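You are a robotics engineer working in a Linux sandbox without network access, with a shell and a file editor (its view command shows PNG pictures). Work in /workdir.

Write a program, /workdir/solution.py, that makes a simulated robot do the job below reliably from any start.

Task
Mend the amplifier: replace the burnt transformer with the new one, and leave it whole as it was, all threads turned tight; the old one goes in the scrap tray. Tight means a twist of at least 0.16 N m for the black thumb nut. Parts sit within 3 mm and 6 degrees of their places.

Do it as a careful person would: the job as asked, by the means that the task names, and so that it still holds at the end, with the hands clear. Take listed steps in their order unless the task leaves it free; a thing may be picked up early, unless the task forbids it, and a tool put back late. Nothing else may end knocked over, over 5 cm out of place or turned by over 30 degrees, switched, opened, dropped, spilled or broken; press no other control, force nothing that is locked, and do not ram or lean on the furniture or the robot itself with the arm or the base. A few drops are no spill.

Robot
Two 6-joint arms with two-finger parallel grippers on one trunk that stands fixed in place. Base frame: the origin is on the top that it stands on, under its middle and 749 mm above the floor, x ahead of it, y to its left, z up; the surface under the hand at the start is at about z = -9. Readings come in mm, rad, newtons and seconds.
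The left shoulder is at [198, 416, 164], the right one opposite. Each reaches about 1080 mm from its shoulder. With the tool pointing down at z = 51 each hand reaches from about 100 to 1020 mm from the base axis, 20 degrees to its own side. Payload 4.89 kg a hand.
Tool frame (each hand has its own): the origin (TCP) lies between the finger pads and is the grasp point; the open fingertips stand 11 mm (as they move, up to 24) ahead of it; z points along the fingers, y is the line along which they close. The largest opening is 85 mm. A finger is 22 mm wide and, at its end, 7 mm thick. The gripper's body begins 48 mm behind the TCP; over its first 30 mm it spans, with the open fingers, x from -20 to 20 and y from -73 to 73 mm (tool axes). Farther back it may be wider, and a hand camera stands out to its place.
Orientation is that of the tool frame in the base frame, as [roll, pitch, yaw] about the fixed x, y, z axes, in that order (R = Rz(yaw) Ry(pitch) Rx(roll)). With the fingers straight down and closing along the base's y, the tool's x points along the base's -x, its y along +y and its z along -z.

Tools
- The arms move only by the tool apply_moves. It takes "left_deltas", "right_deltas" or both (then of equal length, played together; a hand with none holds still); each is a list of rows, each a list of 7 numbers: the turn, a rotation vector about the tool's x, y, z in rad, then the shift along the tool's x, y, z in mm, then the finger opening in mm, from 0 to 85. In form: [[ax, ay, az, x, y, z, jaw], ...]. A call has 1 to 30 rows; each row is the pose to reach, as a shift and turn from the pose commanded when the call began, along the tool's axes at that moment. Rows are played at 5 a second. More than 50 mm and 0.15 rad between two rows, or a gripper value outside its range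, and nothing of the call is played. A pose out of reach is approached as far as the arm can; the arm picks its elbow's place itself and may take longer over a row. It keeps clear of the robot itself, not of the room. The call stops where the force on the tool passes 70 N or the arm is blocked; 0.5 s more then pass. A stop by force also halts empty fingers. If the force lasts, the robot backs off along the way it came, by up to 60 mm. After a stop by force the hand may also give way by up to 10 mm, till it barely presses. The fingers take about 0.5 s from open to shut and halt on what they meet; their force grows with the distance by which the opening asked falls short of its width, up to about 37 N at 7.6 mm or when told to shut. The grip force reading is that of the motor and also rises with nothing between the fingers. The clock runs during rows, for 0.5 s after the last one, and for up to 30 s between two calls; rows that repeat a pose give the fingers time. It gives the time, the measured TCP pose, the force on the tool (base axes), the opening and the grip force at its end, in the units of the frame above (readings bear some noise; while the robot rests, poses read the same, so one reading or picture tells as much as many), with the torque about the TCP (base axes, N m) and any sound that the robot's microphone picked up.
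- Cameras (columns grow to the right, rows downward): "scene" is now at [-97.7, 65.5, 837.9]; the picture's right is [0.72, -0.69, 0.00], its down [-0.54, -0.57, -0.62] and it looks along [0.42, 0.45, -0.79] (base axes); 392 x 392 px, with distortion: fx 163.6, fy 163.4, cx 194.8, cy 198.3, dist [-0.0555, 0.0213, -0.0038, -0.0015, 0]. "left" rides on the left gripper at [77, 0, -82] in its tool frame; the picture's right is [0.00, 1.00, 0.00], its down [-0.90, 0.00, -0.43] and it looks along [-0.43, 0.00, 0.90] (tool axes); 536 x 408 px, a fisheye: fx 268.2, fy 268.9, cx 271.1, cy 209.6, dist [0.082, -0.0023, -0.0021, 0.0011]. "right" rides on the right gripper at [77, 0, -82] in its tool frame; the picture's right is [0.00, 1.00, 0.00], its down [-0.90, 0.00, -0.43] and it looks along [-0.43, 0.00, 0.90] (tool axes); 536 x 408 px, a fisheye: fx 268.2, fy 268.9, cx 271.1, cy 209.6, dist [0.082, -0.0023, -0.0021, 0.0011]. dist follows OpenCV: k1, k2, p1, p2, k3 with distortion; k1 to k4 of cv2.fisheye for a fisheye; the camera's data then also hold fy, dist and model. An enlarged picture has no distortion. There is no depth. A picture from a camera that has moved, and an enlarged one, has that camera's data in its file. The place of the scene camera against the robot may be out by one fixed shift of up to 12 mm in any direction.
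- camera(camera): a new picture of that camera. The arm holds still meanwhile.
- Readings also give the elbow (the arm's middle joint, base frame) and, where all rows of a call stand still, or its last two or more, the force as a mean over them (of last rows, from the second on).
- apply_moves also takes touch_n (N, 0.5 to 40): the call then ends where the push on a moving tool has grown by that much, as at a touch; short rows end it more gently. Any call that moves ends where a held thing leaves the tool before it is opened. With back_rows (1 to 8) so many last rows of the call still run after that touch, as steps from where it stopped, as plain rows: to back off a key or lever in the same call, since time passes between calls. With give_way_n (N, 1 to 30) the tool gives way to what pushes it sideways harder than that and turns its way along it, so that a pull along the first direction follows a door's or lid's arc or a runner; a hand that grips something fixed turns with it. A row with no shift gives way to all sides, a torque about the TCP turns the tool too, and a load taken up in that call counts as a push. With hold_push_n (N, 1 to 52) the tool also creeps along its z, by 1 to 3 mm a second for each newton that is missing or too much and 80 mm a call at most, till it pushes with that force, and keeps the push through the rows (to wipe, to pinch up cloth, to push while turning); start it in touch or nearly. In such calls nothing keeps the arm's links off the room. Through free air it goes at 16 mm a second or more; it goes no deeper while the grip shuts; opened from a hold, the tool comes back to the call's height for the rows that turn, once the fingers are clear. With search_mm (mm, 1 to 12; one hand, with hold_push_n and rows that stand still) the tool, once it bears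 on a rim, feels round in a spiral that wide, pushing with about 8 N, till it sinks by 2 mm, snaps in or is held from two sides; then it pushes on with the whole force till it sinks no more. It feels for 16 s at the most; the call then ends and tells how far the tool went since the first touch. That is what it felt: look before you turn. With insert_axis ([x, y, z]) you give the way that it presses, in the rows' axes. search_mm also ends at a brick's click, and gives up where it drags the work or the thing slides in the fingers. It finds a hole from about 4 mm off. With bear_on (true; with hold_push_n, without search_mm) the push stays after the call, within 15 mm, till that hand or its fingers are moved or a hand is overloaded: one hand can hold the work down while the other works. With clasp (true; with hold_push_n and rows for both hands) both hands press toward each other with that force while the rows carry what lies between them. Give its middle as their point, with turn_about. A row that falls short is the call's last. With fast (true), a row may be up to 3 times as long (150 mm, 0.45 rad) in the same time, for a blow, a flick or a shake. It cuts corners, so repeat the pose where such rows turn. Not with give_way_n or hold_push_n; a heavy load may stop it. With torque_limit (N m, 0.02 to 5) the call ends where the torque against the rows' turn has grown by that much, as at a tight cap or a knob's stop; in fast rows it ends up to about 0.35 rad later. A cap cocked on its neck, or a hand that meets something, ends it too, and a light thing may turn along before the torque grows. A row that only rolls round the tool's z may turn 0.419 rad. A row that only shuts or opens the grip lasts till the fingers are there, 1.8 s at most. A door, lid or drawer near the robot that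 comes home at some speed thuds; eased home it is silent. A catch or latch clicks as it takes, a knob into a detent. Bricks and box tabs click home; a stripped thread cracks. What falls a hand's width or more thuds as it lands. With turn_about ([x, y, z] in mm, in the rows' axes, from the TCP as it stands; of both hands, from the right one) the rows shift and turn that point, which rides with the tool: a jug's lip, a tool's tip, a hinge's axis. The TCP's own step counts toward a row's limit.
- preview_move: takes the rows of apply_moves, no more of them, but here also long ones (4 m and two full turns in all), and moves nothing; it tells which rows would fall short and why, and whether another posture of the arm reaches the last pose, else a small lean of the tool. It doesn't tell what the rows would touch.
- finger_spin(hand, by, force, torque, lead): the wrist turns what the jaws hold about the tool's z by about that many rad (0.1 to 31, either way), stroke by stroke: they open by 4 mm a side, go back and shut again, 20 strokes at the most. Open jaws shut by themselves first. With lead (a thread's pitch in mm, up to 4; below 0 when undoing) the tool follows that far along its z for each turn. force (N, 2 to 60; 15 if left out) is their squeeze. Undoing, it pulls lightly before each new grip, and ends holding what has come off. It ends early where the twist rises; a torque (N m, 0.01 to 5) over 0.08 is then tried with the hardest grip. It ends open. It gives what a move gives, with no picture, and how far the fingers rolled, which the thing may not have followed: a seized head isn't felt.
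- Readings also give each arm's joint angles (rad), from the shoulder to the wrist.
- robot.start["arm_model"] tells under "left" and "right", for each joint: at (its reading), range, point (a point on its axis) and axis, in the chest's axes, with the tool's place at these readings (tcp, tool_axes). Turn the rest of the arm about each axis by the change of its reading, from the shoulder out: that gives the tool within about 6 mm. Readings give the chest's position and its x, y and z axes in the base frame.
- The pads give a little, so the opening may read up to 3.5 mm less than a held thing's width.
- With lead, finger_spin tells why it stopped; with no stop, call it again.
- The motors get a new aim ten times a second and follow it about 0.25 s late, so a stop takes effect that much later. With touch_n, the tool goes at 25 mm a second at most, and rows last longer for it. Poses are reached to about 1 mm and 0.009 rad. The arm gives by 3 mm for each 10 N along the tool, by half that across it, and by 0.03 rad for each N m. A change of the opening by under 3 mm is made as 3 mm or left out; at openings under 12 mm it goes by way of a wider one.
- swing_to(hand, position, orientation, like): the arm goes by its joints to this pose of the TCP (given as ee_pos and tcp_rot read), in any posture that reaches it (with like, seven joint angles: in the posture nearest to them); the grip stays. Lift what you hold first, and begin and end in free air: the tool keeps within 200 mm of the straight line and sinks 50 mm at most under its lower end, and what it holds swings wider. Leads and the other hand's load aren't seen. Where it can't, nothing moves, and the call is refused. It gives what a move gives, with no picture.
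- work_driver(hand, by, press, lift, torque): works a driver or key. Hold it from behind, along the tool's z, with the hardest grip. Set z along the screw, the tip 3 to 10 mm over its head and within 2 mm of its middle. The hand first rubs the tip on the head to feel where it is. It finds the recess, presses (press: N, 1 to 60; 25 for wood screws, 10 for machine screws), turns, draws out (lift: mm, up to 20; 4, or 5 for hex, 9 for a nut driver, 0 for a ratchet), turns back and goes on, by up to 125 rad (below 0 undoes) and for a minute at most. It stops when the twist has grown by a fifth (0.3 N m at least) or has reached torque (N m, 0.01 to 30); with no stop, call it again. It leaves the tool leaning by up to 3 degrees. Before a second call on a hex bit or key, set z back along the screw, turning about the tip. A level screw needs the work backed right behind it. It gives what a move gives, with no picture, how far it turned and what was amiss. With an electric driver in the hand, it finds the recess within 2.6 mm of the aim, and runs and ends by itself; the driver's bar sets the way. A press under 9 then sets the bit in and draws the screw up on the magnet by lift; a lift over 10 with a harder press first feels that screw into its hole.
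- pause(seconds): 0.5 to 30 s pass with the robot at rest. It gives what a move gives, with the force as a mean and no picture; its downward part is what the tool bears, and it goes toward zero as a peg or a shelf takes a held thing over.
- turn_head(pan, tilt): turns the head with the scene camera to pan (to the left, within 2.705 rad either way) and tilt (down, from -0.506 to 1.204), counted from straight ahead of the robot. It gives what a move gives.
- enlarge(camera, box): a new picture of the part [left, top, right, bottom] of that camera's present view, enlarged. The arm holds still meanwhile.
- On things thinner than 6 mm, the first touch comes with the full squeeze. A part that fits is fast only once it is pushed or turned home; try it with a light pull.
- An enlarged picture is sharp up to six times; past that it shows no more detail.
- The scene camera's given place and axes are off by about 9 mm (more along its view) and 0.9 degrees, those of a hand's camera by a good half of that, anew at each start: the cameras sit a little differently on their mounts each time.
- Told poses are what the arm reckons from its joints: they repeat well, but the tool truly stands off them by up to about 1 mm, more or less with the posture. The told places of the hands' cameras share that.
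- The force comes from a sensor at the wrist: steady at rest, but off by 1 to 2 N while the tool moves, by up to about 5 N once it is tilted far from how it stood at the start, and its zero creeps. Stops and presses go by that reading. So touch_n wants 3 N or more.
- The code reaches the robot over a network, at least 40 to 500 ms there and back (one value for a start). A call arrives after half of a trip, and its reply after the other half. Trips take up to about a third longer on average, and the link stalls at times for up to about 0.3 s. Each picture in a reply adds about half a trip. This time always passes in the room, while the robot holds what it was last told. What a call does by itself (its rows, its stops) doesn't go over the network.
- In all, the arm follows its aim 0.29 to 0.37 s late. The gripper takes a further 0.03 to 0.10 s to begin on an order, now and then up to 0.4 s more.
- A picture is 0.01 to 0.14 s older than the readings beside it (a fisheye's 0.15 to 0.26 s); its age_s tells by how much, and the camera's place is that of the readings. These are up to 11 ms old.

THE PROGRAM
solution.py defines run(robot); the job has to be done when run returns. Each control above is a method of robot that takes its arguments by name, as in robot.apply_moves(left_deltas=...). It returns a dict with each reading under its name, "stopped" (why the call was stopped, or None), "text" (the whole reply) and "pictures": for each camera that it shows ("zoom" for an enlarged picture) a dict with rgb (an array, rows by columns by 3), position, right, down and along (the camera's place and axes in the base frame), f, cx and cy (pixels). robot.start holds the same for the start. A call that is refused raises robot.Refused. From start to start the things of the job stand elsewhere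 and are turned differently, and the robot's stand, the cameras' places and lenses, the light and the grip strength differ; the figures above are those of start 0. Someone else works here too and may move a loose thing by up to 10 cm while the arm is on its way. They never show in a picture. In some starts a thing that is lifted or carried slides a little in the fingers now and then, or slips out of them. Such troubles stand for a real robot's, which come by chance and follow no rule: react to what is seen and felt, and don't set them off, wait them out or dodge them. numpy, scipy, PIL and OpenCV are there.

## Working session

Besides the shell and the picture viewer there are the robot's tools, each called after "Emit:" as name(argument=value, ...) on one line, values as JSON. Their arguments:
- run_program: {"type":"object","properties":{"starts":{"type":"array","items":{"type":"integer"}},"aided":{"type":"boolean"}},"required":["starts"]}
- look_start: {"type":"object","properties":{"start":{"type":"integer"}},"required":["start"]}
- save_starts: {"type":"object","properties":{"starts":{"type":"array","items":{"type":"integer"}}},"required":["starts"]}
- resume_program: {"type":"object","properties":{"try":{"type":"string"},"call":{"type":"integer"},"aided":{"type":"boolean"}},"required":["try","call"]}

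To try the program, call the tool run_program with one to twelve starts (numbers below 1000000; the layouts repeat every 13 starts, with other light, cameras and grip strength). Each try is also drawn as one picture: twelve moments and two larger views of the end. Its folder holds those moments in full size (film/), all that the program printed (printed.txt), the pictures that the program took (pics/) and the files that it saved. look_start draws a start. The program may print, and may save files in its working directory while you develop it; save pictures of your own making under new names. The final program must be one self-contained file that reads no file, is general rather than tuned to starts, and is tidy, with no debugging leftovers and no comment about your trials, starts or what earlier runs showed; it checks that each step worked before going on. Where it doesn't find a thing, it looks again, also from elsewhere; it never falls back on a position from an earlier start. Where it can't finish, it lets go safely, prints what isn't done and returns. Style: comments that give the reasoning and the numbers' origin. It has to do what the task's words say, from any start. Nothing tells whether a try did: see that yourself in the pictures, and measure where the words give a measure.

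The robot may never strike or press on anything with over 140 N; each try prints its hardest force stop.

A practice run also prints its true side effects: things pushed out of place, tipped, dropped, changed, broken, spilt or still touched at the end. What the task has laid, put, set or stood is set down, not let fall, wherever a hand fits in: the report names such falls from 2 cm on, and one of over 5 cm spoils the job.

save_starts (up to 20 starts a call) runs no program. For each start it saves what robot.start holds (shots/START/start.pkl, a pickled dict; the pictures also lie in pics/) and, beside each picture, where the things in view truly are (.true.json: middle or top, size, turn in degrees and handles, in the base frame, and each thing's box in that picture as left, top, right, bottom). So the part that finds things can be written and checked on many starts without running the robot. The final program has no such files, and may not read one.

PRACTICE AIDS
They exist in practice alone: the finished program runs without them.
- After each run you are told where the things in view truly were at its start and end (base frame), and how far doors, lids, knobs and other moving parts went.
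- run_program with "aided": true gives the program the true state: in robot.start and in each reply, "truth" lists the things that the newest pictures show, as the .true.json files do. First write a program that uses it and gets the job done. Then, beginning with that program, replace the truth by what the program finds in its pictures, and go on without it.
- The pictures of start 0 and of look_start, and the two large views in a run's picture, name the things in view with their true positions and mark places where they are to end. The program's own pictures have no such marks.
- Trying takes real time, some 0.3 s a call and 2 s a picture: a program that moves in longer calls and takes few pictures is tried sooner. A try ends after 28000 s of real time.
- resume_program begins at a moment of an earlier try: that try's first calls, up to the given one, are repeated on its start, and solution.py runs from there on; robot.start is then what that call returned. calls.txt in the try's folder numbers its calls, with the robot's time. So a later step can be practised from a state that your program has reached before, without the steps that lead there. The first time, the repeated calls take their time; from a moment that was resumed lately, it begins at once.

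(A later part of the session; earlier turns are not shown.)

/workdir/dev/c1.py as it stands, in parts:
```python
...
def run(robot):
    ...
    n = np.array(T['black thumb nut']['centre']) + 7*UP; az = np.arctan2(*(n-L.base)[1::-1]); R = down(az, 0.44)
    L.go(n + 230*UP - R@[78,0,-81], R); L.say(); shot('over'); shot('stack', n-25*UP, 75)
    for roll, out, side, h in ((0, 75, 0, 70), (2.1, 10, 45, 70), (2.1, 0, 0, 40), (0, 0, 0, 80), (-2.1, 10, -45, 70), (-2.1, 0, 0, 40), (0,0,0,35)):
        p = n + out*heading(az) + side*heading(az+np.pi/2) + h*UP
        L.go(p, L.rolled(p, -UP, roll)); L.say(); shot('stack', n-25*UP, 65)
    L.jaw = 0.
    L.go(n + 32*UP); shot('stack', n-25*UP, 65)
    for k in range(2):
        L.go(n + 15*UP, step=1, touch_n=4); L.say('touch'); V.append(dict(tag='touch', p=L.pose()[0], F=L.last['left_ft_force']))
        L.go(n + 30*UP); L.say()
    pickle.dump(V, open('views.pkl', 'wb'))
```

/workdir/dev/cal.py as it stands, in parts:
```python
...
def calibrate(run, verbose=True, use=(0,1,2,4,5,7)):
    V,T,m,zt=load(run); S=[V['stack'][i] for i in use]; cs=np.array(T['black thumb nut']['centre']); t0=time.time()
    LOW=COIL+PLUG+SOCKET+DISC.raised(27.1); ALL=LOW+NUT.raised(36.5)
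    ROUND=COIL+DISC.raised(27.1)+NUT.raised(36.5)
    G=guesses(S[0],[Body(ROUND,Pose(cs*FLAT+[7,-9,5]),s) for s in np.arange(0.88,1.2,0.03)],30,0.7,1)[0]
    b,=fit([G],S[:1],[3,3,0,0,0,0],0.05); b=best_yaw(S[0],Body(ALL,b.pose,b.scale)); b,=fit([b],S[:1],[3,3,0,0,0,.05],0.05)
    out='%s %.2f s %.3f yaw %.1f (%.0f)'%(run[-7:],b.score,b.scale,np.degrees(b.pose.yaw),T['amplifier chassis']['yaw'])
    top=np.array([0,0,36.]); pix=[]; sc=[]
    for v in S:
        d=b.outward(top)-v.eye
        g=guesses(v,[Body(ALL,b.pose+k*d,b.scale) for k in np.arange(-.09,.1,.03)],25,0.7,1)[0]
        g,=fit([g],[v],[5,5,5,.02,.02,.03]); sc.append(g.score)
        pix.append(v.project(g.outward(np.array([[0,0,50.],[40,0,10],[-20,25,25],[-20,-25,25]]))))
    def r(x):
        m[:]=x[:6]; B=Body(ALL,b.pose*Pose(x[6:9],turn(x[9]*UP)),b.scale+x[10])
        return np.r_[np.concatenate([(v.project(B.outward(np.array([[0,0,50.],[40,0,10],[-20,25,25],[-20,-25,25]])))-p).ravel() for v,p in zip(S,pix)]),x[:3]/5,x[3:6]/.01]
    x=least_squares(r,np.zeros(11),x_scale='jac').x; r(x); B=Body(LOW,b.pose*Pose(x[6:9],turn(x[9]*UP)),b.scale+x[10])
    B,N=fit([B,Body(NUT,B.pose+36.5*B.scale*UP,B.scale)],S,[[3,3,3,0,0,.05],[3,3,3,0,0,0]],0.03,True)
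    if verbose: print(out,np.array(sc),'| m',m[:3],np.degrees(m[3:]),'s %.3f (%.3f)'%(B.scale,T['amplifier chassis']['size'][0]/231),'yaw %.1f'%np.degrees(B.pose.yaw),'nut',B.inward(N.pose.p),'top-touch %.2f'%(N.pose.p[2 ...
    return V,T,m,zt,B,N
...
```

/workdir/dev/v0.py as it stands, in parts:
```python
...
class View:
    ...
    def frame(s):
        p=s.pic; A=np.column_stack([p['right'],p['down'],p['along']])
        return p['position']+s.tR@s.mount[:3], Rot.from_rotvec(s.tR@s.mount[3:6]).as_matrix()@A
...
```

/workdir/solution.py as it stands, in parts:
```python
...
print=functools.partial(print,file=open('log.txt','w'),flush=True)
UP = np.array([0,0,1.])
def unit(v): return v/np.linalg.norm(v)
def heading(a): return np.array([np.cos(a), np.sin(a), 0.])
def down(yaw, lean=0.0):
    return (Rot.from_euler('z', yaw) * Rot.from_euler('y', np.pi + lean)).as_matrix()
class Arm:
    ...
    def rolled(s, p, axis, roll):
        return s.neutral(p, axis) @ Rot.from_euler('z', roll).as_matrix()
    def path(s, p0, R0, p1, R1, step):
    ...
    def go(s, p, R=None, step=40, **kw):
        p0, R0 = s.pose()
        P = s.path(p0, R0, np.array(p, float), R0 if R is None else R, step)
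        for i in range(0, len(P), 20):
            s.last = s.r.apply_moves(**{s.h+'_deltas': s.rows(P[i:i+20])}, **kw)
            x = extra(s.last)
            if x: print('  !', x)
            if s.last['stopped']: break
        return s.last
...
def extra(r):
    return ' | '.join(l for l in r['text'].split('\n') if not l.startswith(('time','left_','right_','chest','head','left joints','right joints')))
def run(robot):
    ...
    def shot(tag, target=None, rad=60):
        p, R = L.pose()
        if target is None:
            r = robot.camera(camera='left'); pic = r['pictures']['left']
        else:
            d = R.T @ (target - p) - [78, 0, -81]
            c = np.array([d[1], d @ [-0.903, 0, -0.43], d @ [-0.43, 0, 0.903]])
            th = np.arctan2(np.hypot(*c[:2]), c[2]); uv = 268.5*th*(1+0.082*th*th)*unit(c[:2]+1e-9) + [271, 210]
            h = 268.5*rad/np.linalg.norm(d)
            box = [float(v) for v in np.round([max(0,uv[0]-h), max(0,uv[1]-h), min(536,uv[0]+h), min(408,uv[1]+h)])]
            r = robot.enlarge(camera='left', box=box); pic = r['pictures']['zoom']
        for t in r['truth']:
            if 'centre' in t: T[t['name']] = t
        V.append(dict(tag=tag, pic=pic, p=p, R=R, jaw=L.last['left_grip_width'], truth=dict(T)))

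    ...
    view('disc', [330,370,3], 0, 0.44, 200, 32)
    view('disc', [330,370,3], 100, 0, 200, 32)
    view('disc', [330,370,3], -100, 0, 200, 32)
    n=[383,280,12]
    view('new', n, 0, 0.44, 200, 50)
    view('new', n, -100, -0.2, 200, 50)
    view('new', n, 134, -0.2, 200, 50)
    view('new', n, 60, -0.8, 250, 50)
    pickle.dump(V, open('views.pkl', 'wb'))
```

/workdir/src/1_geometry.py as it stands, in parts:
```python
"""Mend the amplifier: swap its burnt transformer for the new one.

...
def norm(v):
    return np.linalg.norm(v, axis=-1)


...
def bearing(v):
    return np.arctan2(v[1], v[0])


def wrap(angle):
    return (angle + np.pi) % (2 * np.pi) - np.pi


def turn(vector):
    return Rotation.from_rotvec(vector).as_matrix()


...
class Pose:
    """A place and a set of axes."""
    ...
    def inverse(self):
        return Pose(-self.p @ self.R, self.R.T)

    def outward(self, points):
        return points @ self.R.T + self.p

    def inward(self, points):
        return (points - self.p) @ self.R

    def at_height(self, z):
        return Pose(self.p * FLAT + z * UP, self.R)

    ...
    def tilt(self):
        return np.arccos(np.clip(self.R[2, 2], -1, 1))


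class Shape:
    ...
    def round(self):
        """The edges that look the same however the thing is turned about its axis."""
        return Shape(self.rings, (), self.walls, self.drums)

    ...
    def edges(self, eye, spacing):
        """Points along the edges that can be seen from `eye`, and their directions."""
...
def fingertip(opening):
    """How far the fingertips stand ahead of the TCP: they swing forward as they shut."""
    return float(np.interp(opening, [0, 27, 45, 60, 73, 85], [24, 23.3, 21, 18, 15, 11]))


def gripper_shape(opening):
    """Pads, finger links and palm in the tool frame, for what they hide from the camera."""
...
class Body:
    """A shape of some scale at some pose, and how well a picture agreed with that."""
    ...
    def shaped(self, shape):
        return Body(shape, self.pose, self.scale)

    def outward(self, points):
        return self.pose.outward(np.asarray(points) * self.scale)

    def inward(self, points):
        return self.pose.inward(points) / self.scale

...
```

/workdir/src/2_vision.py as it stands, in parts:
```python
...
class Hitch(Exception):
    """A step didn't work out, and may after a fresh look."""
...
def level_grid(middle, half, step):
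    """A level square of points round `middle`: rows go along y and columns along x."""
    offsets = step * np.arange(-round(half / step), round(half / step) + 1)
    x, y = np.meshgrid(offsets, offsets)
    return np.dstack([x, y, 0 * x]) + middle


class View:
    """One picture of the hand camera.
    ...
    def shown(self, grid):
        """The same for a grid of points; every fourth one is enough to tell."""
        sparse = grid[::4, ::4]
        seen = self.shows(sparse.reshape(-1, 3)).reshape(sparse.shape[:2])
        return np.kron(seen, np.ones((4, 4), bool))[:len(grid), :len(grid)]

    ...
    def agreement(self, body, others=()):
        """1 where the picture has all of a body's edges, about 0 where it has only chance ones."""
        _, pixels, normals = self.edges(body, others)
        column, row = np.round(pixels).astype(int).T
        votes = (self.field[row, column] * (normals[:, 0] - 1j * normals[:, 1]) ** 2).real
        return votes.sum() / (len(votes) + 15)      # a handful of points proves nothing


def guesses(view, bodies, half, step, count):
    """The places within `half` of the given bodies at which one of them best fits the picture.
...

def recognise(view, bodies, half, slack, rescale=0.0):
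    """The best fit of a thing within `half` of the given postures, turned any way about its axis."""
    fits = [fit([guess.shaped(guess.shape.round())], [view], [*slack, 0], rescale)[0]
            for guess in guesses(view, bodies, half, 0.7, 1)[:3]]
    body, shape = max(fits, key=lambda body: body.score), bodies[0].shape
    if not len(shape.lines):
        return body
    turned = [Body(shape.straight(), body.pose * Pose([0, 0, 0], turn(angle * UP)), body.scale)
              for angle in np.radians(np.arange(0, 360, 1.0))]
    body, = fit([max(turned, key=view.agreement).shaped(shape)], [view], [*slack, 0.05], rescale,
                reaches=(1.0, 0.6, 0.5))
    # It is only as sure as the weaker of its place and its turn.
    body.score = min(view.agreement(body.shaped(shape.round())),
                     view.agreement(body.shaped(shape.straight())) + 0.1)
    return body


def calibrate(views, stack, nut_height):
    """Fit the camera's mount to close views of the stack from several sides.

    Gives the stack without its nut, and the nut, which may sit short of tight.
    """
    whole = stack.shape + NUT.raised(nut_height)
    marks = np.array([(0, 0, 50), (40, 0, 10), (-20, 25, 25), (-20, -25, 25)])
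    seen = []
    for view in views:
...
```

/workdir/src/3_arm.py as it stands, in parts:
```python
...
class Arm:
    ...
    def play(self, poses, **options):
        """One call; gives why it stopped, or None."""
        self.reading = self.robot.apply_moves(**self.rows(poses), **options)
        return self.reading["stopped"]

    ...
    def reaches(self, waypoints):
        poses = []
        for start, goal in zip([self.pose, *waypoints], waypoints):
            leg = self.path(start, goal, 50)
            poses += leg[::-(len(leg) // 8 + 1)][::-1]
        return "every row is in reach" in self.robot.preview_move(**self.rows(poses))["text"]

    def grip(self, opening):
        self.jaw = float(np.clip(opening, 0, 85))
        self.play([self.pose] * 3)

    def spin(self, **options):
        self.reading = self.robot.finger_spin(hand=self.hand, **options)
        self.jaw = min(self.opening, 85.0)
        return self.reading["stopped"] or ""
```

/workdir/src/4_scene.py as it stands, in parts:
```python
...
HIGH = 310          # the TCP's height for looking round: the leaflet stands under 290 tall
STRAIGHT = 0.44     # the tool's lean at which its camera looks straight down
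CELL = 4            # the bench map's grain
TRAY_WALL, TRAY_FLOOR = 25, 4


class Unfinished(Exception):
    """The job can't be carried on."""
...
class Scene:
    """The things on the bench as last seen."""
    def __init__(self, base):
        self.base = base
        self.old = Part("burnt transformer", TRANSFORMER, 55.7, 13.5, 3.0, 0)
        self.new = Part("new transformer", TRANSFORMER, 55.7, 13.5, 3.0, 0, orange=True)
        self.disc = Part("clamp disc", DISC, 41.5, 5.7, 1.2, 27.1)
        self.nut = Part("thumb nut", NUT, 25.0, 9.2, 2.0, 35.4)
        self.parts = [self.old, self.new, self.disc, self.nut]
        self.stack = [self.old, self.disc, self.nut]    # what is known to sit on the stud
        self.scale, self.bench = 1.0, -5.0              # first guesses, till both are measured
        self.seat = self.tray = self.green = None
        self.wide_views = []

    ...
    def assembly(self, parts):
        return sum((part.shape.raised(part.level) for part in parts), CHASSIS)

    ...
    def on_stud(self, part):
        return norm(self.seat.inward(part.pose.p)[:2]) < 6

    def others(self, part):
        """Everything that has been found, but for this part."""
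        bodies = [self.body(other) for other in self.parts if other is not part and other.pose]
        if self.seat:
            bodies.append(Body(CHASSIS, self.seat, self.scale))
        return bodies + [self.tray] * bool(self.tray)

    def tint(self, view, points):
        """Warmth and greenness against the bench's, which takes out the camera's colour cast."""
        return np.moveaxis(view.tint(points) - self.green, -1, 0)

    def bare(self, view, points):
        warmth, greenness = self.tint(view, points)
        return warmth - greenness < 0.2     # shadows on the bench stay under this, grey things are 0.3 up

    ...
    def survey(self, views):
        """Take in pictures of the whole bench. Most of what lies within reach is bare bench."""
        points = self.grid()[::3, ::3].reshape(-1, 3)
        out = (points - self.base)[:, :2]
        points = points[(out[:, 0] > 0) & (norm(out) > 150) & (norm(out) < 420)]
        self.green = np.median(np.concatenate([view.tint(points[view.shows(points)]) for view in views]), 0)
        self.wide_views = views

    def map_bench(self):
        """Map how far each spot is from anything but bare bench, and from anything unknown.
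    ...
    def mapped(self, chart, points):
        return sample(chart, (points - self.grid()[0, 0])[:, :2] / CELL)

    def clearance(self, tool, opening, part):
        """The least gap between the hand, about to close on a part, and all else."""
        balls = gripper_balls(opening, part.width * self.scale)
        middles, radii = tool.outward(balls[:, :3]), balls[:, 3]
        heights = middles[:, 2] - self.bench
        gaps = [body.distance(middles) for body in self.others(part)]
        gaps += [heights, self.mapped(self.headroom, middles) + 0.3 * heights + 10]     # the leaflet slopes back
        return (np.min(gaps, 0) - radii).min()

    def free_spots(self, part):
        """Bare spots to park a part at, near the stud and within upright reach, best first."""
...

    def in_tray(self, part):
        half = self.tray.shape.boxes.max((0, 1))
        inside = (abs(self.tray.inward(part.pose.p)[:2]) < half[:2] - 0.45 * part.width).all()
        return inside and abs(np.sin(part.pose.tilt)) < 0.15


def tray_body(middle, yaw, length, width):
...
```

```bash
cd /workdir && grep -rhoi "stopped[^|]*" runs/*/printed.txt runs/*/calls.txt 2>/dev/null | cut -c1-150 | sort | uniq -c | sort -rn | head -8; grep -rh "left the\|leaves\|slip" runs/*/printed.txt runs/*/calls.txt | cut -c1-300 | head -3; sed -n 1,6p runs/005_start7/calls.txt | cut -c1-200
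cat > src/5_job.py <<'E'
# ---------------------------------------------------------------- moving and looking

TOUCH = 4           # N: the least push that tells from the 2 N error of the moving sensor
SQUEEZE = 9         # the jaws press hardest from 7.6 mm on; no more, so empty jaws can't catch the stud
LOOSE = (3, 3, 2, 0.05, 0.05)       # slack of a fit: for a part that may lie anyhow,
LEVEL = (3, 3, 0.1, 0, 0)           # and for a thing that stands flat at a known height


class Hand:
    """The working hand with its camera and its load."""

    def __init__(self, robot):
        self.robot = robot
        self.arm = Arm(robot, "left")
        self.scene = Scene(self.arm.base)
        self.mount = np.zeros(6)
        self.held = None        # the part in the fingers,
        self.hold = None        # and its body in the tool frame

    def load(self):
        return [Body(self.hold.shape, self.arm.pose * self.hold.pose, self.hold.scale)] if self.held else []

    def check_grip(self):
        if self.held:
            part = self.held
            part.pose = self.arm.pose * self.hold.pose
            if self.arm.opening < self.arm.jaw + SQUEEZE / 2:
                self.held = None
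                raise Hitch(f"the {part.name} slipped out of the fingers")

    def move(self, goal, **options):
        stopped = self.arm.move(goal, **options)
        self.check_grip()
        return stopped

    def route(self, goal):
        """Up, across and down: just over the stud and what is on it, or high over tall things."""
        scene, start = self.scene, self.arm.pose
        level = max(start.p[2], goal.p[2])
        if scene.seat:
            top = scene.seat.p[2] + STUD_TIP * scene.scale
            top = max([top] + [part.pose.p[2] + part.height * scene.scale for part in scene.parts
                               if part.pose and part is not self.held])
            hang = -(goal.R @ self.hold.pose.p)[2] if self.held else fingertip(self.arm.jaw) + 4
            level = max(level, top + hang + 5)
            gaps = scene.mapped(scene.headroom, np.array([pose.p for pose in self.arm.path(start, goal, 20)]))
            if gaps.min() < min(gaps[0], gaps[-1], 80) - 15:
                level = HIGH
        return [start.at_height(level), goal.at_height(level), goal]

    def travel(self, goal):
        for waypoint in self.route(goal):
            if norm(waypoint.p - self.arm.pose.p) + 100 * abs(waypoint.R - self.arm.pose.R).max() > 1.5:
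                if self.move(waypoint):
                    raise Hitch("the arm was stopped on its way")

    def settle(self, goal):
        """Take out what a long move has left over, which is about 1 mm."""
        for _ in range(3):
            if norm(goal.p - self.arm.pose.p) + 50 * abs(goal.R - self.arm.pose.R).max() > 0.4:
                self.move(goal, step=10)

    def view(self, picture, before):
        tool = self.arm.pose
        return View(picture, tool, self.mount, [Body(gripper_shape(self.arm.opening), tool), *before])

    def wide_view(self):
        return self.view(self.robot.camera(camera="left")["pictures"]["left"], self.load())

    def close_view(self, target, radius, before=()):
        """An enlarged picture round a point; `before` are bodies that may hide some of it."""
        lens = self.robot.start["pictures"]["left"]
        ray = (self.arm.pose * (CAMERA + self.mount[:3])).inward(target)
        angle, spread = np.arctan2(norm(ray[:2]), ray[2]), np.arctan2(radius, norm(ray))
        stretch = lens["dist"][0] * angle ** 2
        size = np.array(lens["rgb"].shape[1::-1])
        middle = lens["f"] * angle * (1 + stretch) * unit(ray[:2]) + [lens["cx"], lens["cy"]]
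        middle, half = np.clip(middle, 0, size), lens["f"] * spread * (1 + 3 * stretch)
        box = np.r_[np.maximum(middle - half, 0), np.minimum(middle + half, size)].round().tolist()
        return self.view(self.robot.enlarge(camera="left", box=box)["pictures"]["zoom"], before)

    def vantage(self, point):
        """A pose high enough to be safe anywhere, with the point well in view."""
        out = self.arm.outward(point)
        return Pose(self.arm.base + unit(out) * np.clip(norm(out) + 35, 260, 400) + HIGH * UP,
                    down(bearing(out), np.interp(norm(out), (365, 480), (STRAIGHT, 0))))

    def overhead(self, point):
        """A low pose with the camera about over the point; near the base the tool has to lean."""
        out = self.arm.outward(point)
        beyond = np.clip(self.scene.mapped(self.scene.headroom, point[None])[0] - 55, -10, 40)
        return Pose(point + beyond * unit(out) + 65 * UP, down(bearing(out), STRAIGHT * (norm(out) < 330)))

    def sweep(self, radius, bearings):
        views = []
        for angle in np.radians(bearings):
            self.travel(Pose(self.arm.base + radius * heading(angle) + HIGH * UP, down(angle, 0.15)))
            views.append(self.wide_view())
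        return views

    def outlooks(self, near):
        """Pictures to seek a thing in: first of where it was, then of all the bench, twice."""
        if near is None:
            yield self.scene.wide_views
        else:
            self.travel(self.vantage(near))
            yield [self.wide_view()]
        yield self.sweep(400, (-60, -30, 0, 30, 60))
        yield self.sweep(INNER, (75, 40, 5, -30, -65))

    def search(self, name, postures, suits, near=None, before=(), slack=LOOSE, rescale=0.0):
        """Find a thing from high up. `postures` gives the ways it may lie at a place."""
        for views in self.outlooks(near):
            found = []
            for view in views:
                middle = view.eye if len(views) > 1 else near
                found += [guess for guess in guesses(view, postures(middle), 380 if len(views) > 1 else 200, 1.5, 4)
                          if suits(view, guess)]
            for _ in range(3):
                if not found:
                    break
                place = max(found, key=lambda guess: guess.score).pose.p
                found = [guess for guess in found if norm((guess.pose.p - place) * FLAT) > 20]
                self.travel(self.vantage(place))
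                view = self.close_view(place + 15 * UP, 90, [*before, *self.load()])
                body = recognise(view, postures(place), 25, slack, rescale)
                if body.score > SURE and suits(view, body):
                    return body
        raise Unfinished(f"I can't find the {name}")

    def find_tray(self, near=None):
        """Find the one big red patch, and measure its outline from above."""
        scene = self.scene

        def patch(views):
            grid = scene.grid() + TRAY_WALL * UP
            red = np.any([scene.red(view, grid) & view.shown(grid) for view in views], 0)
            blobs, _ = cv2.findContours(cv2.medianBlur(red.astype(np.uint8), 5), cv2.RETR_EXTERNAL,
                                        cv2.CHAIN_APPROX_SIMPLE)
            for blob in sorted(blobs, key=cv2.contourArea, reverse=True):
                cell, sides, degrees = cv2.minAreaRect(blob)
                middle, sides = scene.grid()[0, 0] + CELL * np.r_[cell, 0], CELL * (np.array(sides) + 1)
                # The tray is about 150 by 130; the neighbouring job's things lie right of the trunk.
                if 95 < sides.min() and sides.max() < 210 and middle[1] > -150:
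                    return tray_body(middle, np.radians(degrees), *sides)
            return None

        for views in self.outlooks(near):
            rough = patch(views)
            if rough:
                self.travel(self.vantage(rough.pose.p))
                scene.tray = patch([self.wide_view()]) or rough
                return
        raise Unfinished("I can't find the scrap tray")

    def recheck_tray(self):
        """Look whether the tray still lies under the hand; if not, find it again."""
        scene, view = self.scene, self.wide_view()
        grid = level_grid(scene.tray.pose.p + TRAY_WALL * UP, 110, CELL)
        inside = (abs(scene.tray.inward(grid))[..., :2] < scene.tray.shape.boxes.max((0, 1))[:2] - 8).all(2)
        inside &= view.shown(grid)
        if (scene.bare(view, grid) & inside).sum() < 0.04 * inside.sum():
            return True
        self.find_tray(scene.tray.pose.p)
        return False

    def measure_stack(self, stack):
        """Measure the camera's mount, the parts' scale and the seat on the untouched stack."""
        scene, arm = self.scene, self.arm
        top = stack.outward((scene.nut.level + scene.nut.height) * UP)
        out = unit(arm.outward(top))
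        # One leaning view tells the camera's depth on its mount, rolled ones its shift across.
        poses = [Pose(top + 35 * out + 125 * UP, down(bearing(out), STRAIGHT))]
        for roll, beyond, aside, over in ((0, 70, 0, 70), (2.1, 10, 45, 70), (0, 0, 0, 45),
                                          (-2.1, 10, -45, 70), (0, 0, 0, 80)):
            poses.append(arm.rolled(top + beyond * out + aside * np.cross(UP, out) + over * UP, -UP, roll))
        views = []
        for pose in poses:
            self.travel(pose)
            views.append(self.close_view(top - 25 * UP, 75))
        stack, nut = calibrate(views, stack.shaped(scene.assembly(scene.stack[:2])), scene.nut.level + 0.7)

        # A touch on the nut ties the camera's heights to those of the fingertips.
        touch = arm.rolled(nut.outward(scene.nut.height * UP) + fingertip(0) * UP, -UP, 0)
        arm.grip(0)
        self.move(touch + 8 * UP)
        felt = self.move(touch + -4 * UP, step=1, touch_n=TOUCH)
        error = arm.pose.p[2] - touch.p[2]
        self.move(touch + 15 * UP)
        arm.grip(85)
        if not felt or abs(error) > 3.5:
            raise Hitch("the nut isn't where it was seen")
        self.mount[2] -= error
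        scene.scale, scene.seat = stack.scale, stack.pose + error * UP
        scene.bench = scene.seat.p[2] + FEET * scene.scale
        scene.old.pose, scene.disc.pose = scene.home(scene.old), scene.home(scene.disc)
        scene.nut.pose = nut.pose + error * UP

    def locate_chassis(self, pose=None):
        """Look at the seat and what is on it, from the given pose or from overhead."""
        scene = self.scene
        shape, last = scene.assembly(scene.stack), scene.seat

        def postures(place):
            return [Body(shape, Pose(place, last.R).at_height(last.p[2]), scene.scale)]

        self.travel(pose or self.overhead(last.p + STUD_TIP * UP))
        view = self.close_view(last.outward(np.array([15, 0, 15])), 70, self.load())
        body = recognise(view, postures(last.p), 12, LEVEL)
        stayed = body.score > SURE
        if not stayed:
            body = self.search("amplifier", postures, scene.is_chassis, last.p, slack=LEVEL)
        scene.seat = body.pose
        for part in scene.parts:
            if part.pose and norm(last.inward(part.pose.p)[:2]) < 6:
                part.pose = body.pose * last.inverse() * part.pose
        return stayed

    def locate(self, part):
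        """Find how a part lies now, from two close views: one alone hardly shows a tilt."""
        scene = self.scene
        for _ in range(3):
            if scene.on_stud(part) and not self.locate_chassis():
                continue
            if part in scene.stack:
                return
            middle = part.pose.outward(part.height / 2 * UP)
            pose = self.overhead(middle + part.height / 2 * UP)
            self.travel(pose)
            views = [self.close_view(middle, 30 + 0.7 * part.width, scene.others(part))]
            body = recognise(views[0], [scene.body(part), *scene.postures(part, middle)], 12, LOOSE)
            if body.score > SURE and scene.is_part(part, views[0], body):
                out = self.arm.outward(middle)
                self.travel(Pose(pose.p - 40 * unit(out) - 20 * UP, down(bearing(out), 0.25 * (norm(out) < INNER))))
                views.append(self.close_view(middle, 30 + 0.7 * part.width, scene.others(part)))
                body, = fit([body], views, (3, 3, 3, 0.1, 0.1, 0.05 * part.keyed))
                if body.score > SURE:
                    part.pose = body.pose
                    return
            part.pose = self.search(part.name, lambda place: scene.postures(part, place),
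                                    lambda view, body: scene.is_part(part, view, body),
                                    middle, scene.others(part)).pose
        raise Unfinished(f"I can't make out how the {part.name} lies")

    def check_hold(self, view=None):
        """Look whether the part has slid or swung in the fingers."""
        body, = self.load()
        view = view or self.close_view(body.outward(self.held.band * UP), 10 + 0.9 * self.held.width)
        if view.agreement(body) < 0.85 * self.hold.score:
            pivot, hinge = body.outward(self.held.band * UP), self.arm.pose.R[:, 1]
            postures = [Body(body.shape, Pose(pivot + drop * UP, turn(swing * hinge)) * (body.pose + -pivot), body.scale)
                        for drop in np.arange(-10, 4, 1.4) for swing in (-0.24, -0.12, 0, 0.12, 0.24)]
            fits = [fit([guess], [view], (3, 3, 3, 0.1, 0.1, 0.1 * self.held.keyed))[0]
                    for guess in [body, *guesses(view, postures, 8, 0.7, 1)[:3]]]
            best = max(fits, key=lambda body: body.score)
            if best.score > view.agreement(body) + 0.05:
                self.hold = Body(best.shape, self.arm.pose.inverse() * best.pose, best.scale, best.score)
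        self.check_grip()


# ---------------------------------------------------------------- the job

TIGHT = 0.24        # N m: half as much again as the 0.16 asked for, to cover the sensor's error
TRIES = 6


class Job(Hand):
    """The steps of the repair."""

    def choose(self, part, options):
        """Of (cost, tool poses, result) the cheapest whose poses are clear and within reach."""
        opening = min(part.width * self.scene.scale + 16, 85)
        ranked = []
        for cost, poses, result in options:
            roll = max(abs(self.arm.roll(pose)) for pose in poses)
            gap = min(self.scene.clearance(pose, opening, part) for pose in poses)
            if roll < ROLL_LIMIT and gap > -3:
                ranked.append((cost + 0.1 * roll ** 2 + 0.05 * max(0, 8 - gap) ** 2, poses, result))
        for _, poses, result in sorted(ranked, key=lambda option: option[0])[:25]:
            if all(self.arm.reaches(self.route(pose)) for pose in poses):
                return result
        return None

    def grasps(self, part):
        """Ways to take a part by its rim: the angle of the camera from the plug, the lean,
        and the tool's pose in the part's frame. The fingers keep 44 degrees off a plug."""
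        spins = np.add.outer((0, np.pi), (0, -0.4, 0.4, -0.8, 0.8)).ravel() if part.keyed else np.arange(16) * np.pi / 8
        band = part.band * self.scene.scale
        for spin in wrap(spins):
            for lean in (0, 0.25, STRAIGHT, 0.6):
                axes = down(spin + np.pi, lean)
                tip = part.bite + 11 * np.sin(lean)     # a leaning finger's corner hangs lower than its middle
                back = fingertip(part.width * self.scene.scale) - (band - tip) / np.cos(lean)
                yield spin, lean, Pose(band * UP - back * axes[:, 2], axes)

    def reach_round(self, part, grasp):
        """Bring the open fingers down beside the part, after a last look from just above."""
        scene = self.scene
        if grasp is None:
            raise Unfinished(f"I can't get the fingers round the {part.name}")
        if part.pose.tilt < 0.05:
            part.pose = Pose(part.pose.p, turn(part.pose.yaw * UP))
        self.travel(part.pose * grasp + (part.height * scene.scale + 8) * UP)
        body = scene.body(part)
        view = self.close_view(body.outward(part.band * UP), 12 + 0.9 * part.width, scene.others(part))
        body, = fit([body], [view], (*LEVEL, 0.05 * part.keyed))
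        if body.score < SURE:
            raise Hitch(f"the {part.name} is no longer where it was")
        part.pose = body.pose
        self.arm.grip(part.width * scene.scale + 16)
        self.move(part.pose * grasp, step=5, touch_n=2 * TOUCH)
        if norm(self.arm.pose.p - (part.pose * grasp).p) > 2.5:
            raise Hitch(f"the fingers didn't get down beside the {part.name}")
        self.settle(part.pose * grasp)

    def take(self, part):
        """Close on the part, and note how it sits in the fingers."""
        scene = self.scene
        width = part.width * scene.scale
        self.arm.grip(width - SQUEEZE)
        if abs(self.arm.opening - width) > 4:
            raise Hitch(f"the fingers didn't close on the {part.name}")
        body = scene.body(part)
        view = self.close_view(body.outward(part.band * UP), 10 + 0.9 * part.width)
        # Its height is known now, so its size in this picture is the yardstick for later slides.
        body, = fit([body], [view], (*LEVEL, 0.05 * part.keyed), rescale=0.02)
        self.held, self.hold = part, Body(body.shape, self.arm.pose.inverse() * body.pose, body.scale, body.score)
        scene.stack = [other for other in scene.stack if other is not part]

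    def lift(self):
        """Lift the part, minding the pull as long as it is on the stud."""
        scene, part = self.scene, self.held
        if scene.on_stud(part):
            rise = scene.seat.p[2] + STUD_TIP * scene.scale + 3 - part.pose.p[2]
            # The chassis weighs about 10 N: a pull that much over a transformer's 5 N would lift it.
            if self.move(self.arm.pose + rise * UP, step=5, touch_n=12):
                self.set_down(scene.home(part))
                raise Hitch(f"the {part.name} sticks on the stud")

    def pick(self, part, grasp):
        self.reach_round(part, grasp)
        self.take(part)
        self.lift()

    def tool_for(self, pose):
        return pose * self.hold.pose.inverse()

    def lower(self, pose, force=TOUCH):
        """Lower the held part till it touches; gives how far over `pose` that was."""
        goal = self.tool_for(pose)
        if self.arm.pose.p[2] < goal.p[2] + 5 or not self.move(goal + 3 * UP, step=4, touch_n=force):
            self.move(goal + -6 * UP, step=1, touch_n=force)
        return self.arm.pose.p[2] - goal.p[2]

    def release(self):
        part, self.held = self.held, None
        self.arm.grip(self.arm.opening + 14)
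        self.move(self.arm.pose + ((part.height if part else 30) + 10) * UP, step=20)
        self.arm.jaw = 85.0

    def set_down(self, pose):
        # A false touch is over at the second go; something in the way is still there.
        if abs(self.lower(pose)) > 4.5 and abs(self.lower(pose, 2 * TOUCH)) > 4.5:
            raise Hitch(f"the {self.held.name} didn't come to rest where it should")
        self.release()

    def facings(self, grasp, middle, part):
        """Options to stand a part at `middle`, turned any way; a plug is counted into its length."""
        for yaw in np.arange(24) * np.pi / 12:
            pose = Pose(middle - 11 * part.keyed * heading(yaw), turn(yaw * UP))
            yield 0, [pose * grasp], pose

    def park(self):
        """Set the held part down on a spot that is seen to be bare."""
        scene, part = self.scene, self.held
        for spot in scene.free_spots(part):
            pose = self.choose(part, self.facings(self.hold.pose.inverse(), spot, part))
            if pose:
                self.travel(self.route(self.tool_for(pose))[1])
                view, grid = self.wide_view(), level_grid(spot, part.width / 2 + 12, 2)
                if (view.shown(grid) & ~scene.bare(view, grid)).mean() < 0.04:
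                    self.move(self.tool_for(pose) + 15 * UP)
                    self.check_hold()
                    self.set_down(pose)
                    return
        raise Unfinished(f"there is no free spot for the {part.name}")

    def clear_away(self, part):
        """Take a part off the stud, or from where it has fallen, and park it."""
        grasp = self.choose(part, ((4 * lean, [part.pose * grasp], grasp) for _, lean, grasp in self.grasps(part)))
        if part is self.scene.nut and self.scene.on_stud(part):
            self.unscrew(grasp)
        else:
            self.pick(part, grasp)
        self.park()

    def unscrew(self, grasp):
        nut = self.scene.nut
        self.reach_round(nut, grasp)
        self.scene.stack = [part for part in self.scene.stack if part is not nut]
        self.tight = False
        # About five turns of 1 mm hold the nut, and a call makes five at the most.
        for _ in range(3):
            stopped = self.arm.spin(by=-31, lead=-1, force=30, torque=2 * TIGHT)
            nut.pose = self.arm.pose * grasp.inverse()
            if "come off" in stopped:
                self.take(nut)
                self.lift()
                return
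        raise Hitch("the nut didn't come off")

    def scrap(self, part):
        """Set the part down in the tray. With a leaning grip the arm reaches a tray close to its base too."""
        scene = self.scene

        def floor():
            return scene.tray.pose.p + TRAY_FLOOR * UP

        options = ((abs(spin) + 4 * abs(lean - STRAIGHT), [part.pose * grasp], grasp)
                   for spin, lean, grasp in self.grasps(part))
        self.pick(part, self.choose(part, options))
        for _ in range(3):
            pose = self.choose(part, self.facings(self.hold.pose.inverse(), floor(), part))
            if not pose:
                break
            self.travel(self.route(self.tool_for(pose))[1])
            if self.recheck_tray():
                self.check_hold()
                self.set_down(pose)
                return
        raise Hitch("the tray can't be reached with this grip")

    def build_in(self, part):
        """Put a part on the stud. If no grip suits both places, stand it somewhere handier first."""
        scene = self.scene
        home = scene.home(part)
        if part.keyed:      # the plug toward the camera, so that it is seen with its socket
            options = ((2 * abs(spin) + 4 * lean, [part.pose * grasp, home * grasp], grasp)
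                       for spin, lean, grasp in self.grasps(part) if abs(spin) < 1)
        else:
            options = ((0, [part.pose * grasp], grasp) for _, lean, grasp in self.grasps(part) if not lean)
        grasp = self.choose(part, options)
        if grasp is None or (part is scene.nut and scene.on_stud(part)):
            self.clear_away(part)
            return
        self.pick(part, grasp)
        self.over_stud()
        if part is scene.nut:
            self.screw_on()
        else:
            self.slide_on()

    def place_on_stud(self):
        """Where the held part belongs. A round one is turned as suits the wrist."""
        home = self.scene.home(self.held)
        if self.held.keyed:
            return home
        tool = self.arm.rolled(home.p, -UP, 0)
        return Pose(home.p, turn((tool * self.hold.pose).yaw * UP))

    def over_stud(self):
        """Look at the stud from beside it, where the load doesn't hide it, then line up over its tip."""
        scene = self.scene
        over = (STUD_TIP - self.held.level) * scene.scale
        for _ in range(3):
            tool = self.tool_for(self.place_on_stud()) + (over + 10) * UP
            aside = max((side * tool.R[:, 1] for side in (-45, 45)),
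                        key=lambda shift: -abs(norm(self.arm.outward(tool.p + shift)) - 380))
            if self.locate_chassis(tool + (aside + 15 * tool.R[:, 0]) * FLAT):
                self.check_hold()
                self.move(self.tool_for(self.place_on_stud()) + (over + 8) * UP)
                self.settle(self.tool_for(self.place_on_stud()) + (over + 3) * UP)
                return
        raise Hitch("the stud doesn't show clearly")

    def feel_for_stud(self):
        """Feel round on the stud's tip till the part's hole drops over it."""
        self.arm.play([self.arm.pose] * 2, hold_push_n=6, search_mm=3, insert_axis=(-UP @ self.arm.pose.R).tolist())
        self.check_grip()

    def slide_on(self):
        """Lower a transformer or the disc down the stud, and let go once it is seated."""
        scene, part = self.scene, self.held
        home, over = self.place_on_stud(), (STUD_TIP - part.level) * scene.scale
        if self.move(self.tool_for(home) + (over - 5) * UP, step=1.5, touch_n=TOUCH):
            self.feel_for_stud()
        for attempt in range(3):
            if part.keyed:
                # Halt with the plug just over the socket's rim and line the two up in one picture.
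                self.move(self.tool_for(home) + 11 * UP, step=5, touch_n=2 * TOUCH)
                view = self.close_view(home.outward(np.array([20, 0, 20])), 62)
                self.check_hold(view)
                chassis, load = fit([Body(CHASSIS, scene.seat, scene.scale), *self.load()], [view],
                                    (1, 1, 0, 0, 0, 0.03), reaches=(1.0, 0.6, 0.5))
                self.hold.pose = self.arm.pose.inverse() * load.pose
                socket = np.array([45, 0, 0])
                miss = wrap(bearing(chassis.outward(socket) - load.pose.p) - load.pose.yaw)
                home = Pose(home.p, turn((load.pose.yaw + miss) * UP))
                self.settle(self.tool_for(home) + 11 * UP)
            self.lower(home, TOUCH + 2 * attempt)
            self.check_hold()
            if scene.seated(part):
                break
        self.release()

    def screw_on(self):
        scene, nut = self.scene, self.held
        home = self.place_on_stud()
        self.lower(home + 5 * UP)
        self.held = None
        for _ in range(2):
            stopped = self.arm.spin(by=31, lead=1, force=15, torque=TIGHT)
            nut.pose = self.arm.pose * self.hold.pose
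            if stopped or nut.pose.p[2] < home.p[2] - 1:
                break
        self.tight = "torque asked for" in stopped
        self.release()

    def let_go(self):
        """Get back to an empty, open hand in free air."""
        if self.held:
            self.lift()
            self.park()
        else:
            self.release()

    def achieve(self, part, done, action):
        """Act till a fresh look shows the part as it should be."""
        why = "it didn't end up in its place"
        for attempt in range(TRIES + 1):
            try:
                if self.held or self.arm.jaw < 85:
                    self.let_go()
                self.locate(part)
                if done(part):
                    return
                if attempt < TRIES:
                    action(part)
            except Hitch as hitch:
                why = hitch
        raise Unfinished(f"{TRIES} goes at the {part.name} failed: {why}")

    def find_things(self):
        scene, arm = self.scene, self.arm
        # The right hand waits high up by its own base, clear of the left arm and of the room.
        other = Arm(self.robot, "right")
        other.move(other.pose.at_height(max(other.pose.p[2], HIGH + 30)))
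        other.move(Pose(other.base + INNER * heading(0.7) + (HIGH + 30) * UP, other.pose.R))
        scene.survey(self.sweep(340, (55, 18, -18, -55)))
        shape = scene.assembly(scene.stack)

        def sizes(place):
            return [Body(shape, Pose(place).at_height(scene.bench - FEET), scale) for scale in (0.93, 0.99, 1.05, 1.11)]

        near = None
        for attempt in range(3):
            try:
                stack = self.search("amplifier", sizes, scene.is_chassis, near, slack=LEVEL, rescale=0.05)
                near = stack.pose.p
                self.measure_stack(stack)
                break
            except Hitch as hitch:
                self.mount[:] = 0
                if attempt == 2:
                    raise Unfinished(hitch) from hitch
        scene.map_bench()
        scene.new.pose = self.search(scene.new.name, lambda place: scene.postures(scene.new, place)[:1],
                                     lambda view, body: scene.is_part(scene.new, view, body), slack=LEVEL).pose
        self.find_tray()
        scene.map_bench()

    def fit_part(self, part):
        scene = self.scene
        self.achieve(part, lambda part: scene.seated(part) and (self.tight or part is not scene.nut), self.build_in)
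        scene.stack.append(part)

    def steps(self):
        scene = self.scene
        return [("finding the things", self.find_things),
                ("taking off the nut", lambda: self.achieve(scene.nut, scene.parked, self.clear_away)),
                ("taking off the disc", lambda: self.achieve(scene.disc, scene.parked, self.clear_away)),
                ("scrapping the burnt transformer", lambda: self.achieve(scene.old, scene.in_tray, self.scrap)),
                ("fitting the new transformer", lambda: self.fit_part(scene.new)),
                ("putting the disc back", lambda: self.fit_part(scene.disc)),
                ("tightening the nut", lambda: self.fit_part(scene.nut))]

    def withdraw(self):
        """Put down whatever is still held, at worst right where it is, and lift the hand clear."""
        try:
            self.let_go()
        except (Hitch, Unfinished):
            if self.held:
                self.arm.move(self.arm.pose.at_height(self.scene.bench), step=4, touch_n=TOUCH)
            self.release()
        self.arm.move(self.arm.pose.at_height(max(self.arm.pose.p[2], 200)))


def run(robot):
    job = Job(robot)
    steps = job.steps()
    try:
        while steps:
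            steps[0][1]()
            steps.pop(0)
        print("The amplifier is mended and the burnt transformer is in the scrap tray.")
    except (Unfinished, Hitch, robot.Refused) as trouble:
        print(f"Stopped: {trouble}. Not done: {', '.join(name for name, _ in steps)}.")
    finally:
        job.withdraw()
E
python3 - <<'E'
f='/workdir/src/4_scene.py'; s=open(f).read()
s=s.replace('''    def in_tray(self, part):''','''    def postures(self, part, place):
        """The ways a part may lie at a place: on the bench, in the tray or chassis, or on the stud."""
        levels = [self.bench, self.bench + TRAY_FLOOR, self.seat.p[2] + FLOOR, self.home(part).p[2]]
        return [Body(part.shape, Pose(place).at_height(level), self.scale) for level in levels]

    def is_part(self, part, view, body):
        """Whether a body that fits a picture's edges has the part's colour too."""
        points = body.outward(0.45 * part.width * CIRCLE + 0.93 * part.height * UP)
        warmth, _ = self.tint(view, points)
        orange = np.percentile(warmth, 65) > 0.45       # grey and black are up to 0.3 warmer than the bench
        return orange == part.orange and self.bare(view, points).mean() < 0.5

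    def is_chassis(self, view, body):
        """Whether the grey floor of the chassis lies round a body that fits the seat's edges."""
        points = body.outward(45 * CIRCLE)
        return self.bare(view, points).mean() < 0.3 and self.red(view, points).mean() < 0.3

    def parked(self, part):
        return part.pose.tilt < 0.1 and abs(part.pose.p[2] - self.bench) < 3

    def seated(self, part):
        """Whether it is in its place, to half of the 3 mm and 6 degrees that the task allows."""
        off = self.home(part).inverse() * part.pose
        return norm(off.p[:2]) < 2 and abs(off.p[2]) < 1.5 and off.tilt < 0.055 and abs(off.yaw) * part.keyed < 0.055

    def in_tray(self, part):''')
s=s.replace('''TRAY_WALL, TRAY_FLOOR = 25, 4
''','''TRAY_WALL, TRAY_FLOOR = 25, 4
CIRCLE = heading(np.arange(36) * np.pi / 18)
''')
s=s.replace('''        gaps += [heights, self''','''        gaps += [heights + 7, self''')
open(f,'w').write(s)
E
cat > dev/tail.py <<'E'


# ======================= DEV INSTRUMENTATION =======================
import functools, pickle, time, traceback
np.set_printoptions(precision=2, suppress=True, linewidth=200)
_log = open('log.txt', 'w'); _J = []; _depth = [0]; _views = []; _T = {}
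def say(*a): print('%6.1f' % (_J[0].arm.reading['time'] if _J else 0), ' ' * _depth[0] + ' '.join(map(_s, a)), file=_log, flush=True)
def _s(x):
    if isinstance(x, Pose): return '[%.1f %.1f %.1f y%.1f t%.1f]' % (*x.p, np.degrees(x.yaw), np.degrees(x.tilt))
    if isinstance(x, Body): return '%s s%.3f q%.2f' % (_s(x.pose), x.scale, x.score)
    if isinstance(x, Part): return x.name.split()[0]
    if isinstance(x, View): return 'V%d' % x.n
    if isinstance(x, (list, tuple)): return '(' + ' '.join(map(_s, x[:3])) + ')'
    if isinstance(x, float): return '%.2f' % x
    if callable(x) or hasattr(x, '__next__'): return '.'
    return str(x)
def _trace(owner, name, enter=True, after=None):
    f = getattr(owner, name)
    @functools.wraps(f)
    def g(self, *a, **k):
        if enter: say('>', name, *a[:2])
        _depth[0] += 1
        try: r = f(self, *a, **k)
        except (Hitch, Unfinished) as e:
            if not getattr(e, 'told', 0): say('!!', type(e).__name__, e); e.told = 1
            raise
        finally: _depth[0] -= 1
        if r is not None or after: say('<', name, r if r is not None else '', *(after(self, *a) if after else ()))
        return r
    setattr(owner, name, g)
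_N = {'burnt': 'burnt transformer', 'new': 'new transformer', 'clamp': 'clamp disc', 'thumb': 'black thumb nut'}
def _true(p):
    t = _T.get(_N[p.name.split()[0]])
    return 'TRUE %s y%s t%s z%s' % (t['centre'], t['yaw'], t['tilt'], t['foot_top_z']) if t else ''
for n in 'search measure_stack reach_round park clear_away unscrew scrap build_in over_stud feel_for_stud slide_on screw_on let_go achieve withdraw set_down'.split():
    if hasattr(Job, n): _trace(Job, n)
for n in 'lower choose recheck_tray'.split(): _trace(Job, n, False)
_trace(Job, 'locate', True, lambda j, p: (p.pose, _true(p)))
_trace(Job, 'locate_chassis', False, lambda j, *a: (j.scene.seat,))
_trace(Job, 'find_tray', False, lambda j, *a: (j.scene.tray, 2 * j.scene.tray.shape.boxes.max((0, 1))[:2]))
_trace(Job, 'find_things', False, lambda j, *a: (j.scene.seat, j.scene.scale, j.mount[:3], np.degrees(j.mount[3:]), 'bench', j.scene.bench, 'nut', j.scene.seat.inward(j.scene.nut.pose.p) / j.scene.scale))
_trace(Job, 'take', False, lambda j, *a: (j.hold, 'w/s', j.arm.opening / j.scene.scale))
_trace(Job, 'check_hold', False, lambda j, *a: (j.hold, 'world', j.held.pose))
_rec = recognise
def recognise(view, *a, **k):
    b = _rec(view, *a, **k); say('recognise', view, b); _views[view.n]['fits'] = [_plain(b)]; return b
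_fit = fit
def _plain(b): return dict(shape=vars(b.shape), p=b.pose.p, R=b.pose.R, scale=b.scale, score=b.score)
def fit(bodies, views, *a, **k):
    r = _fit(bodies, views, *a, **k)
    if traceback.extract_stack(limit=2)[0].name not in ('recognise', 'calibrate'): say('fit', views, r)
    for v in views: _views[v.n]['fits'] = [_plain(b) for b in r]; _views[v.n]['mount'] = v.mount.copy()
    return r
_view = Job.view
def _v(self, picture, before):
    v = _view(self, picture, before); v.n = len(_views)
    _views.append(dict(pic=picture, p=v.tool.p, R=v.tool.R, mount=v.mount.copy(), blockers=[_plain(b) for b in v.blockers], fits=[], truth=dict(_T)))
    return v
Job.view = _v
class _Spy:
    def __init__(s, r): s.r = r; s.start = r.start; s.Refused = r.Refused
    def __getattr__(s, n):
        def call(**k):
            r = getattr(s.r, n)(**k)
            for t in r.get('truth', []):
                if 'centre' in t: _T[t['name']] = t
            x = ' | '.join(l for l in r['text'].split('\n') if not l.startswith(('time', 'left_', 'right_', 'chest', 'head', 'left joints', 'right joints', 'stops so far')))
            if n in ('apply_moves', 'finger_spin', 'swing_to') and x: say('  ~', n, x[:330].replace('the force on the tool changed by as much as was asked', 'TOUCH'), r['left_ee_pos'], r['left_ft_force'], r['left_grip_width'])
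            return r
        return call
_init = Job.__init__
def _i(self, robot): _init(self, robot); _J.append(self)
Job.__init__ = _i
_run = run
def run(robot):
    try: _run(_Spy(robot))
    except Exception: say(traceback.format_exc()); print(traceback.format_exc()[-400:])
    finally:
        say('END cpu %.0f' % time.process_time(), 'views', len(_views)); pickle.dump(_views, open('views.pkl', 'wb'))
E
cat > build <<'E'
#!/bin/bash
cd /workdir; cat src/[1-9]*.py > solution.py; [ "$1" = final ] || cat dev/tail.py $1 >> solution.py; python3 -m py_compile solution.py && wc -l solution.py
E
chmod +x build; sed -i 's/^        self.hold = None        # and its body in the tool frame/&\n        self.tight = False      # whether the nut was last turned to its torque/' src/5_job.py; ./build
```

```text
      7 stopped in row 16 (left hand): the force on the tool changed by as much as was asked; the commanded pose now lies on the row's line, as far along as t
      3 stopped', 'text', 'time', 'chest position', 'chest axes', 'head pan, tilt', 'fingers rolled', 'strokes', 'truth', 'pictures']
      3 stopped in row 18 (left hand): the force on the tool changed by as much as was asked; the commanded pose now lies on the row's line, as far along as t
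      2 stopped: it has come off its thread and is still held
      2 stopped in row 30 (left hand): the force on the tool changed by as much as was asked; the commanded pose now lies on the row's line, as far along as t
      2 stopped in row 3 (left hand): the force on the tool passed its limit at 119 N (the readings are from after the stop); the commanded pose is now the me
      2 stopped in row 2 (left hand): the force on the tool changed by as much as was asked; the commanded pose now lies on the row's line, as far along as th
      2 stopped in row 14 (left hand): the force on the tool changed by as much as was asked; the commanded pose now lies on the row's line, as far along as t
1 1.1 s apply_moves
2 3.2 s apply_moves
3 3.4 s enlarge
4 3.7 s enlarge
5 4.0 s enlarge
6 4.3 s enlarge
1448 solution.py
```

Emit:
run_program(starts=[2,7], aided=true)

```text
start 2: the program ran to its end; ended at 604 s after 315 calls; force stops 0; side effects: none; picture: runs/014_start2/film.png
truly, at the start (base frame, mm): amplifier chassis middle [286.0, 495.0, 23.0], turned -72.0 degrees; new transformer middle [179.0, 273.0, 11.0], turned 28.0 degrees; clamp disc middle [277.0, 548.0, 39.0], turned -72.0 degrees; black thumb nut middle [277.0, 548.0, 50.0], turned -72.0 degrees; burnt transformer middle [281.0, 537.0, 21.0], turned -72.0 degrees; scrap tray top [169.0, 104.0, 1.0], turned 90.0 degrees; scrap tray middle [169.0, 104.0, 9.0], turned -90.0 degrees; amplifier leaflet middle [552.0, 371.0, 129.0], turned -93.0 degrees
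truly, at the end (base frame, mm): amplifier chassis middle [286.0, 494.0, 23.0], turned -72.0 degrees; new transformer middle [281.0, 537.0, 21.0], turned -72.0 degrees; clamp disc middle [392.0, 660.0, 2.0], turned -75.0 degrees; black thumb nut middle [279.0, 677.0, 4.0], turned 124.0 degrees; burnt transformer middle [168.0, 104.0, 15.0], turned 134.0 degrees; scrap tray top [169.0, 104.0, 1.0], turned 90.0 degrees; dimmer switch middle [242.0, -465.0, 26.0], turned -80.0 degrees; amplifier leaflet middle [552.0, 371.0, 129.0], turned -93.0 degrees; blue battery middle [242.0, -540.0, 15.0], turned -84.0 degrees
Stopped: I can't make out how the new transformer lies. Not done: fitting the new transformer, putting the disc back, tightening the nut.

start 7: the program ran to its end; ended at 462 s after 253 calls; force stops 0; side effects: none; picture: runs/014_start7/film.png
truly, at the start (base frame, mm): amplifier chassis middle [484.0, 511.0, 25.0], turned 163.0 degrees; new transformer middle [383.0, 280.0, 12.0], turned -46.0 degrees; clamp disc middle [536.0, 486.0, 42.0], turned 163.0 degrees; black thumb nut middle [536.0, 486.0, 55.0], turned 24.0 degrees; burnt transformer middle [525.0, 489.0, 23.0], turned 163.0 degrees; scrap tray top [246.0, 80.0, 2.0], turned 24.0 degrees; scrap tray middle [246.0, 80.0, 10.0], turned -156.0 degrees; amplifier leaflet middle [641.0, 166.0, 123.0], turned -137.0 degrees
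truly, at the end (base frame, mm): amplifier chassis middle [484.0, 511.0, 25.0], turned 163.0 degrees; new transformer middle [525.0, 489.0, 26.0], turned 164.0 degrees; clamp disc middle [430.0, 362.0, 2.0], turned 149.0 degrees; black thumb nut middle [510.0, 347.0, 5.0], turned -167.0 degrees; burnt transformer middle [244.0, 81.0, 16.0], turned 135.0 degrees; scrap tray top [246.0, 80.0, 2.0], turned 24.0 degrees
Stopped: I can't find the amplifier. Not done: fitting the new transformer, putting the disc back, tightening the nut.
```

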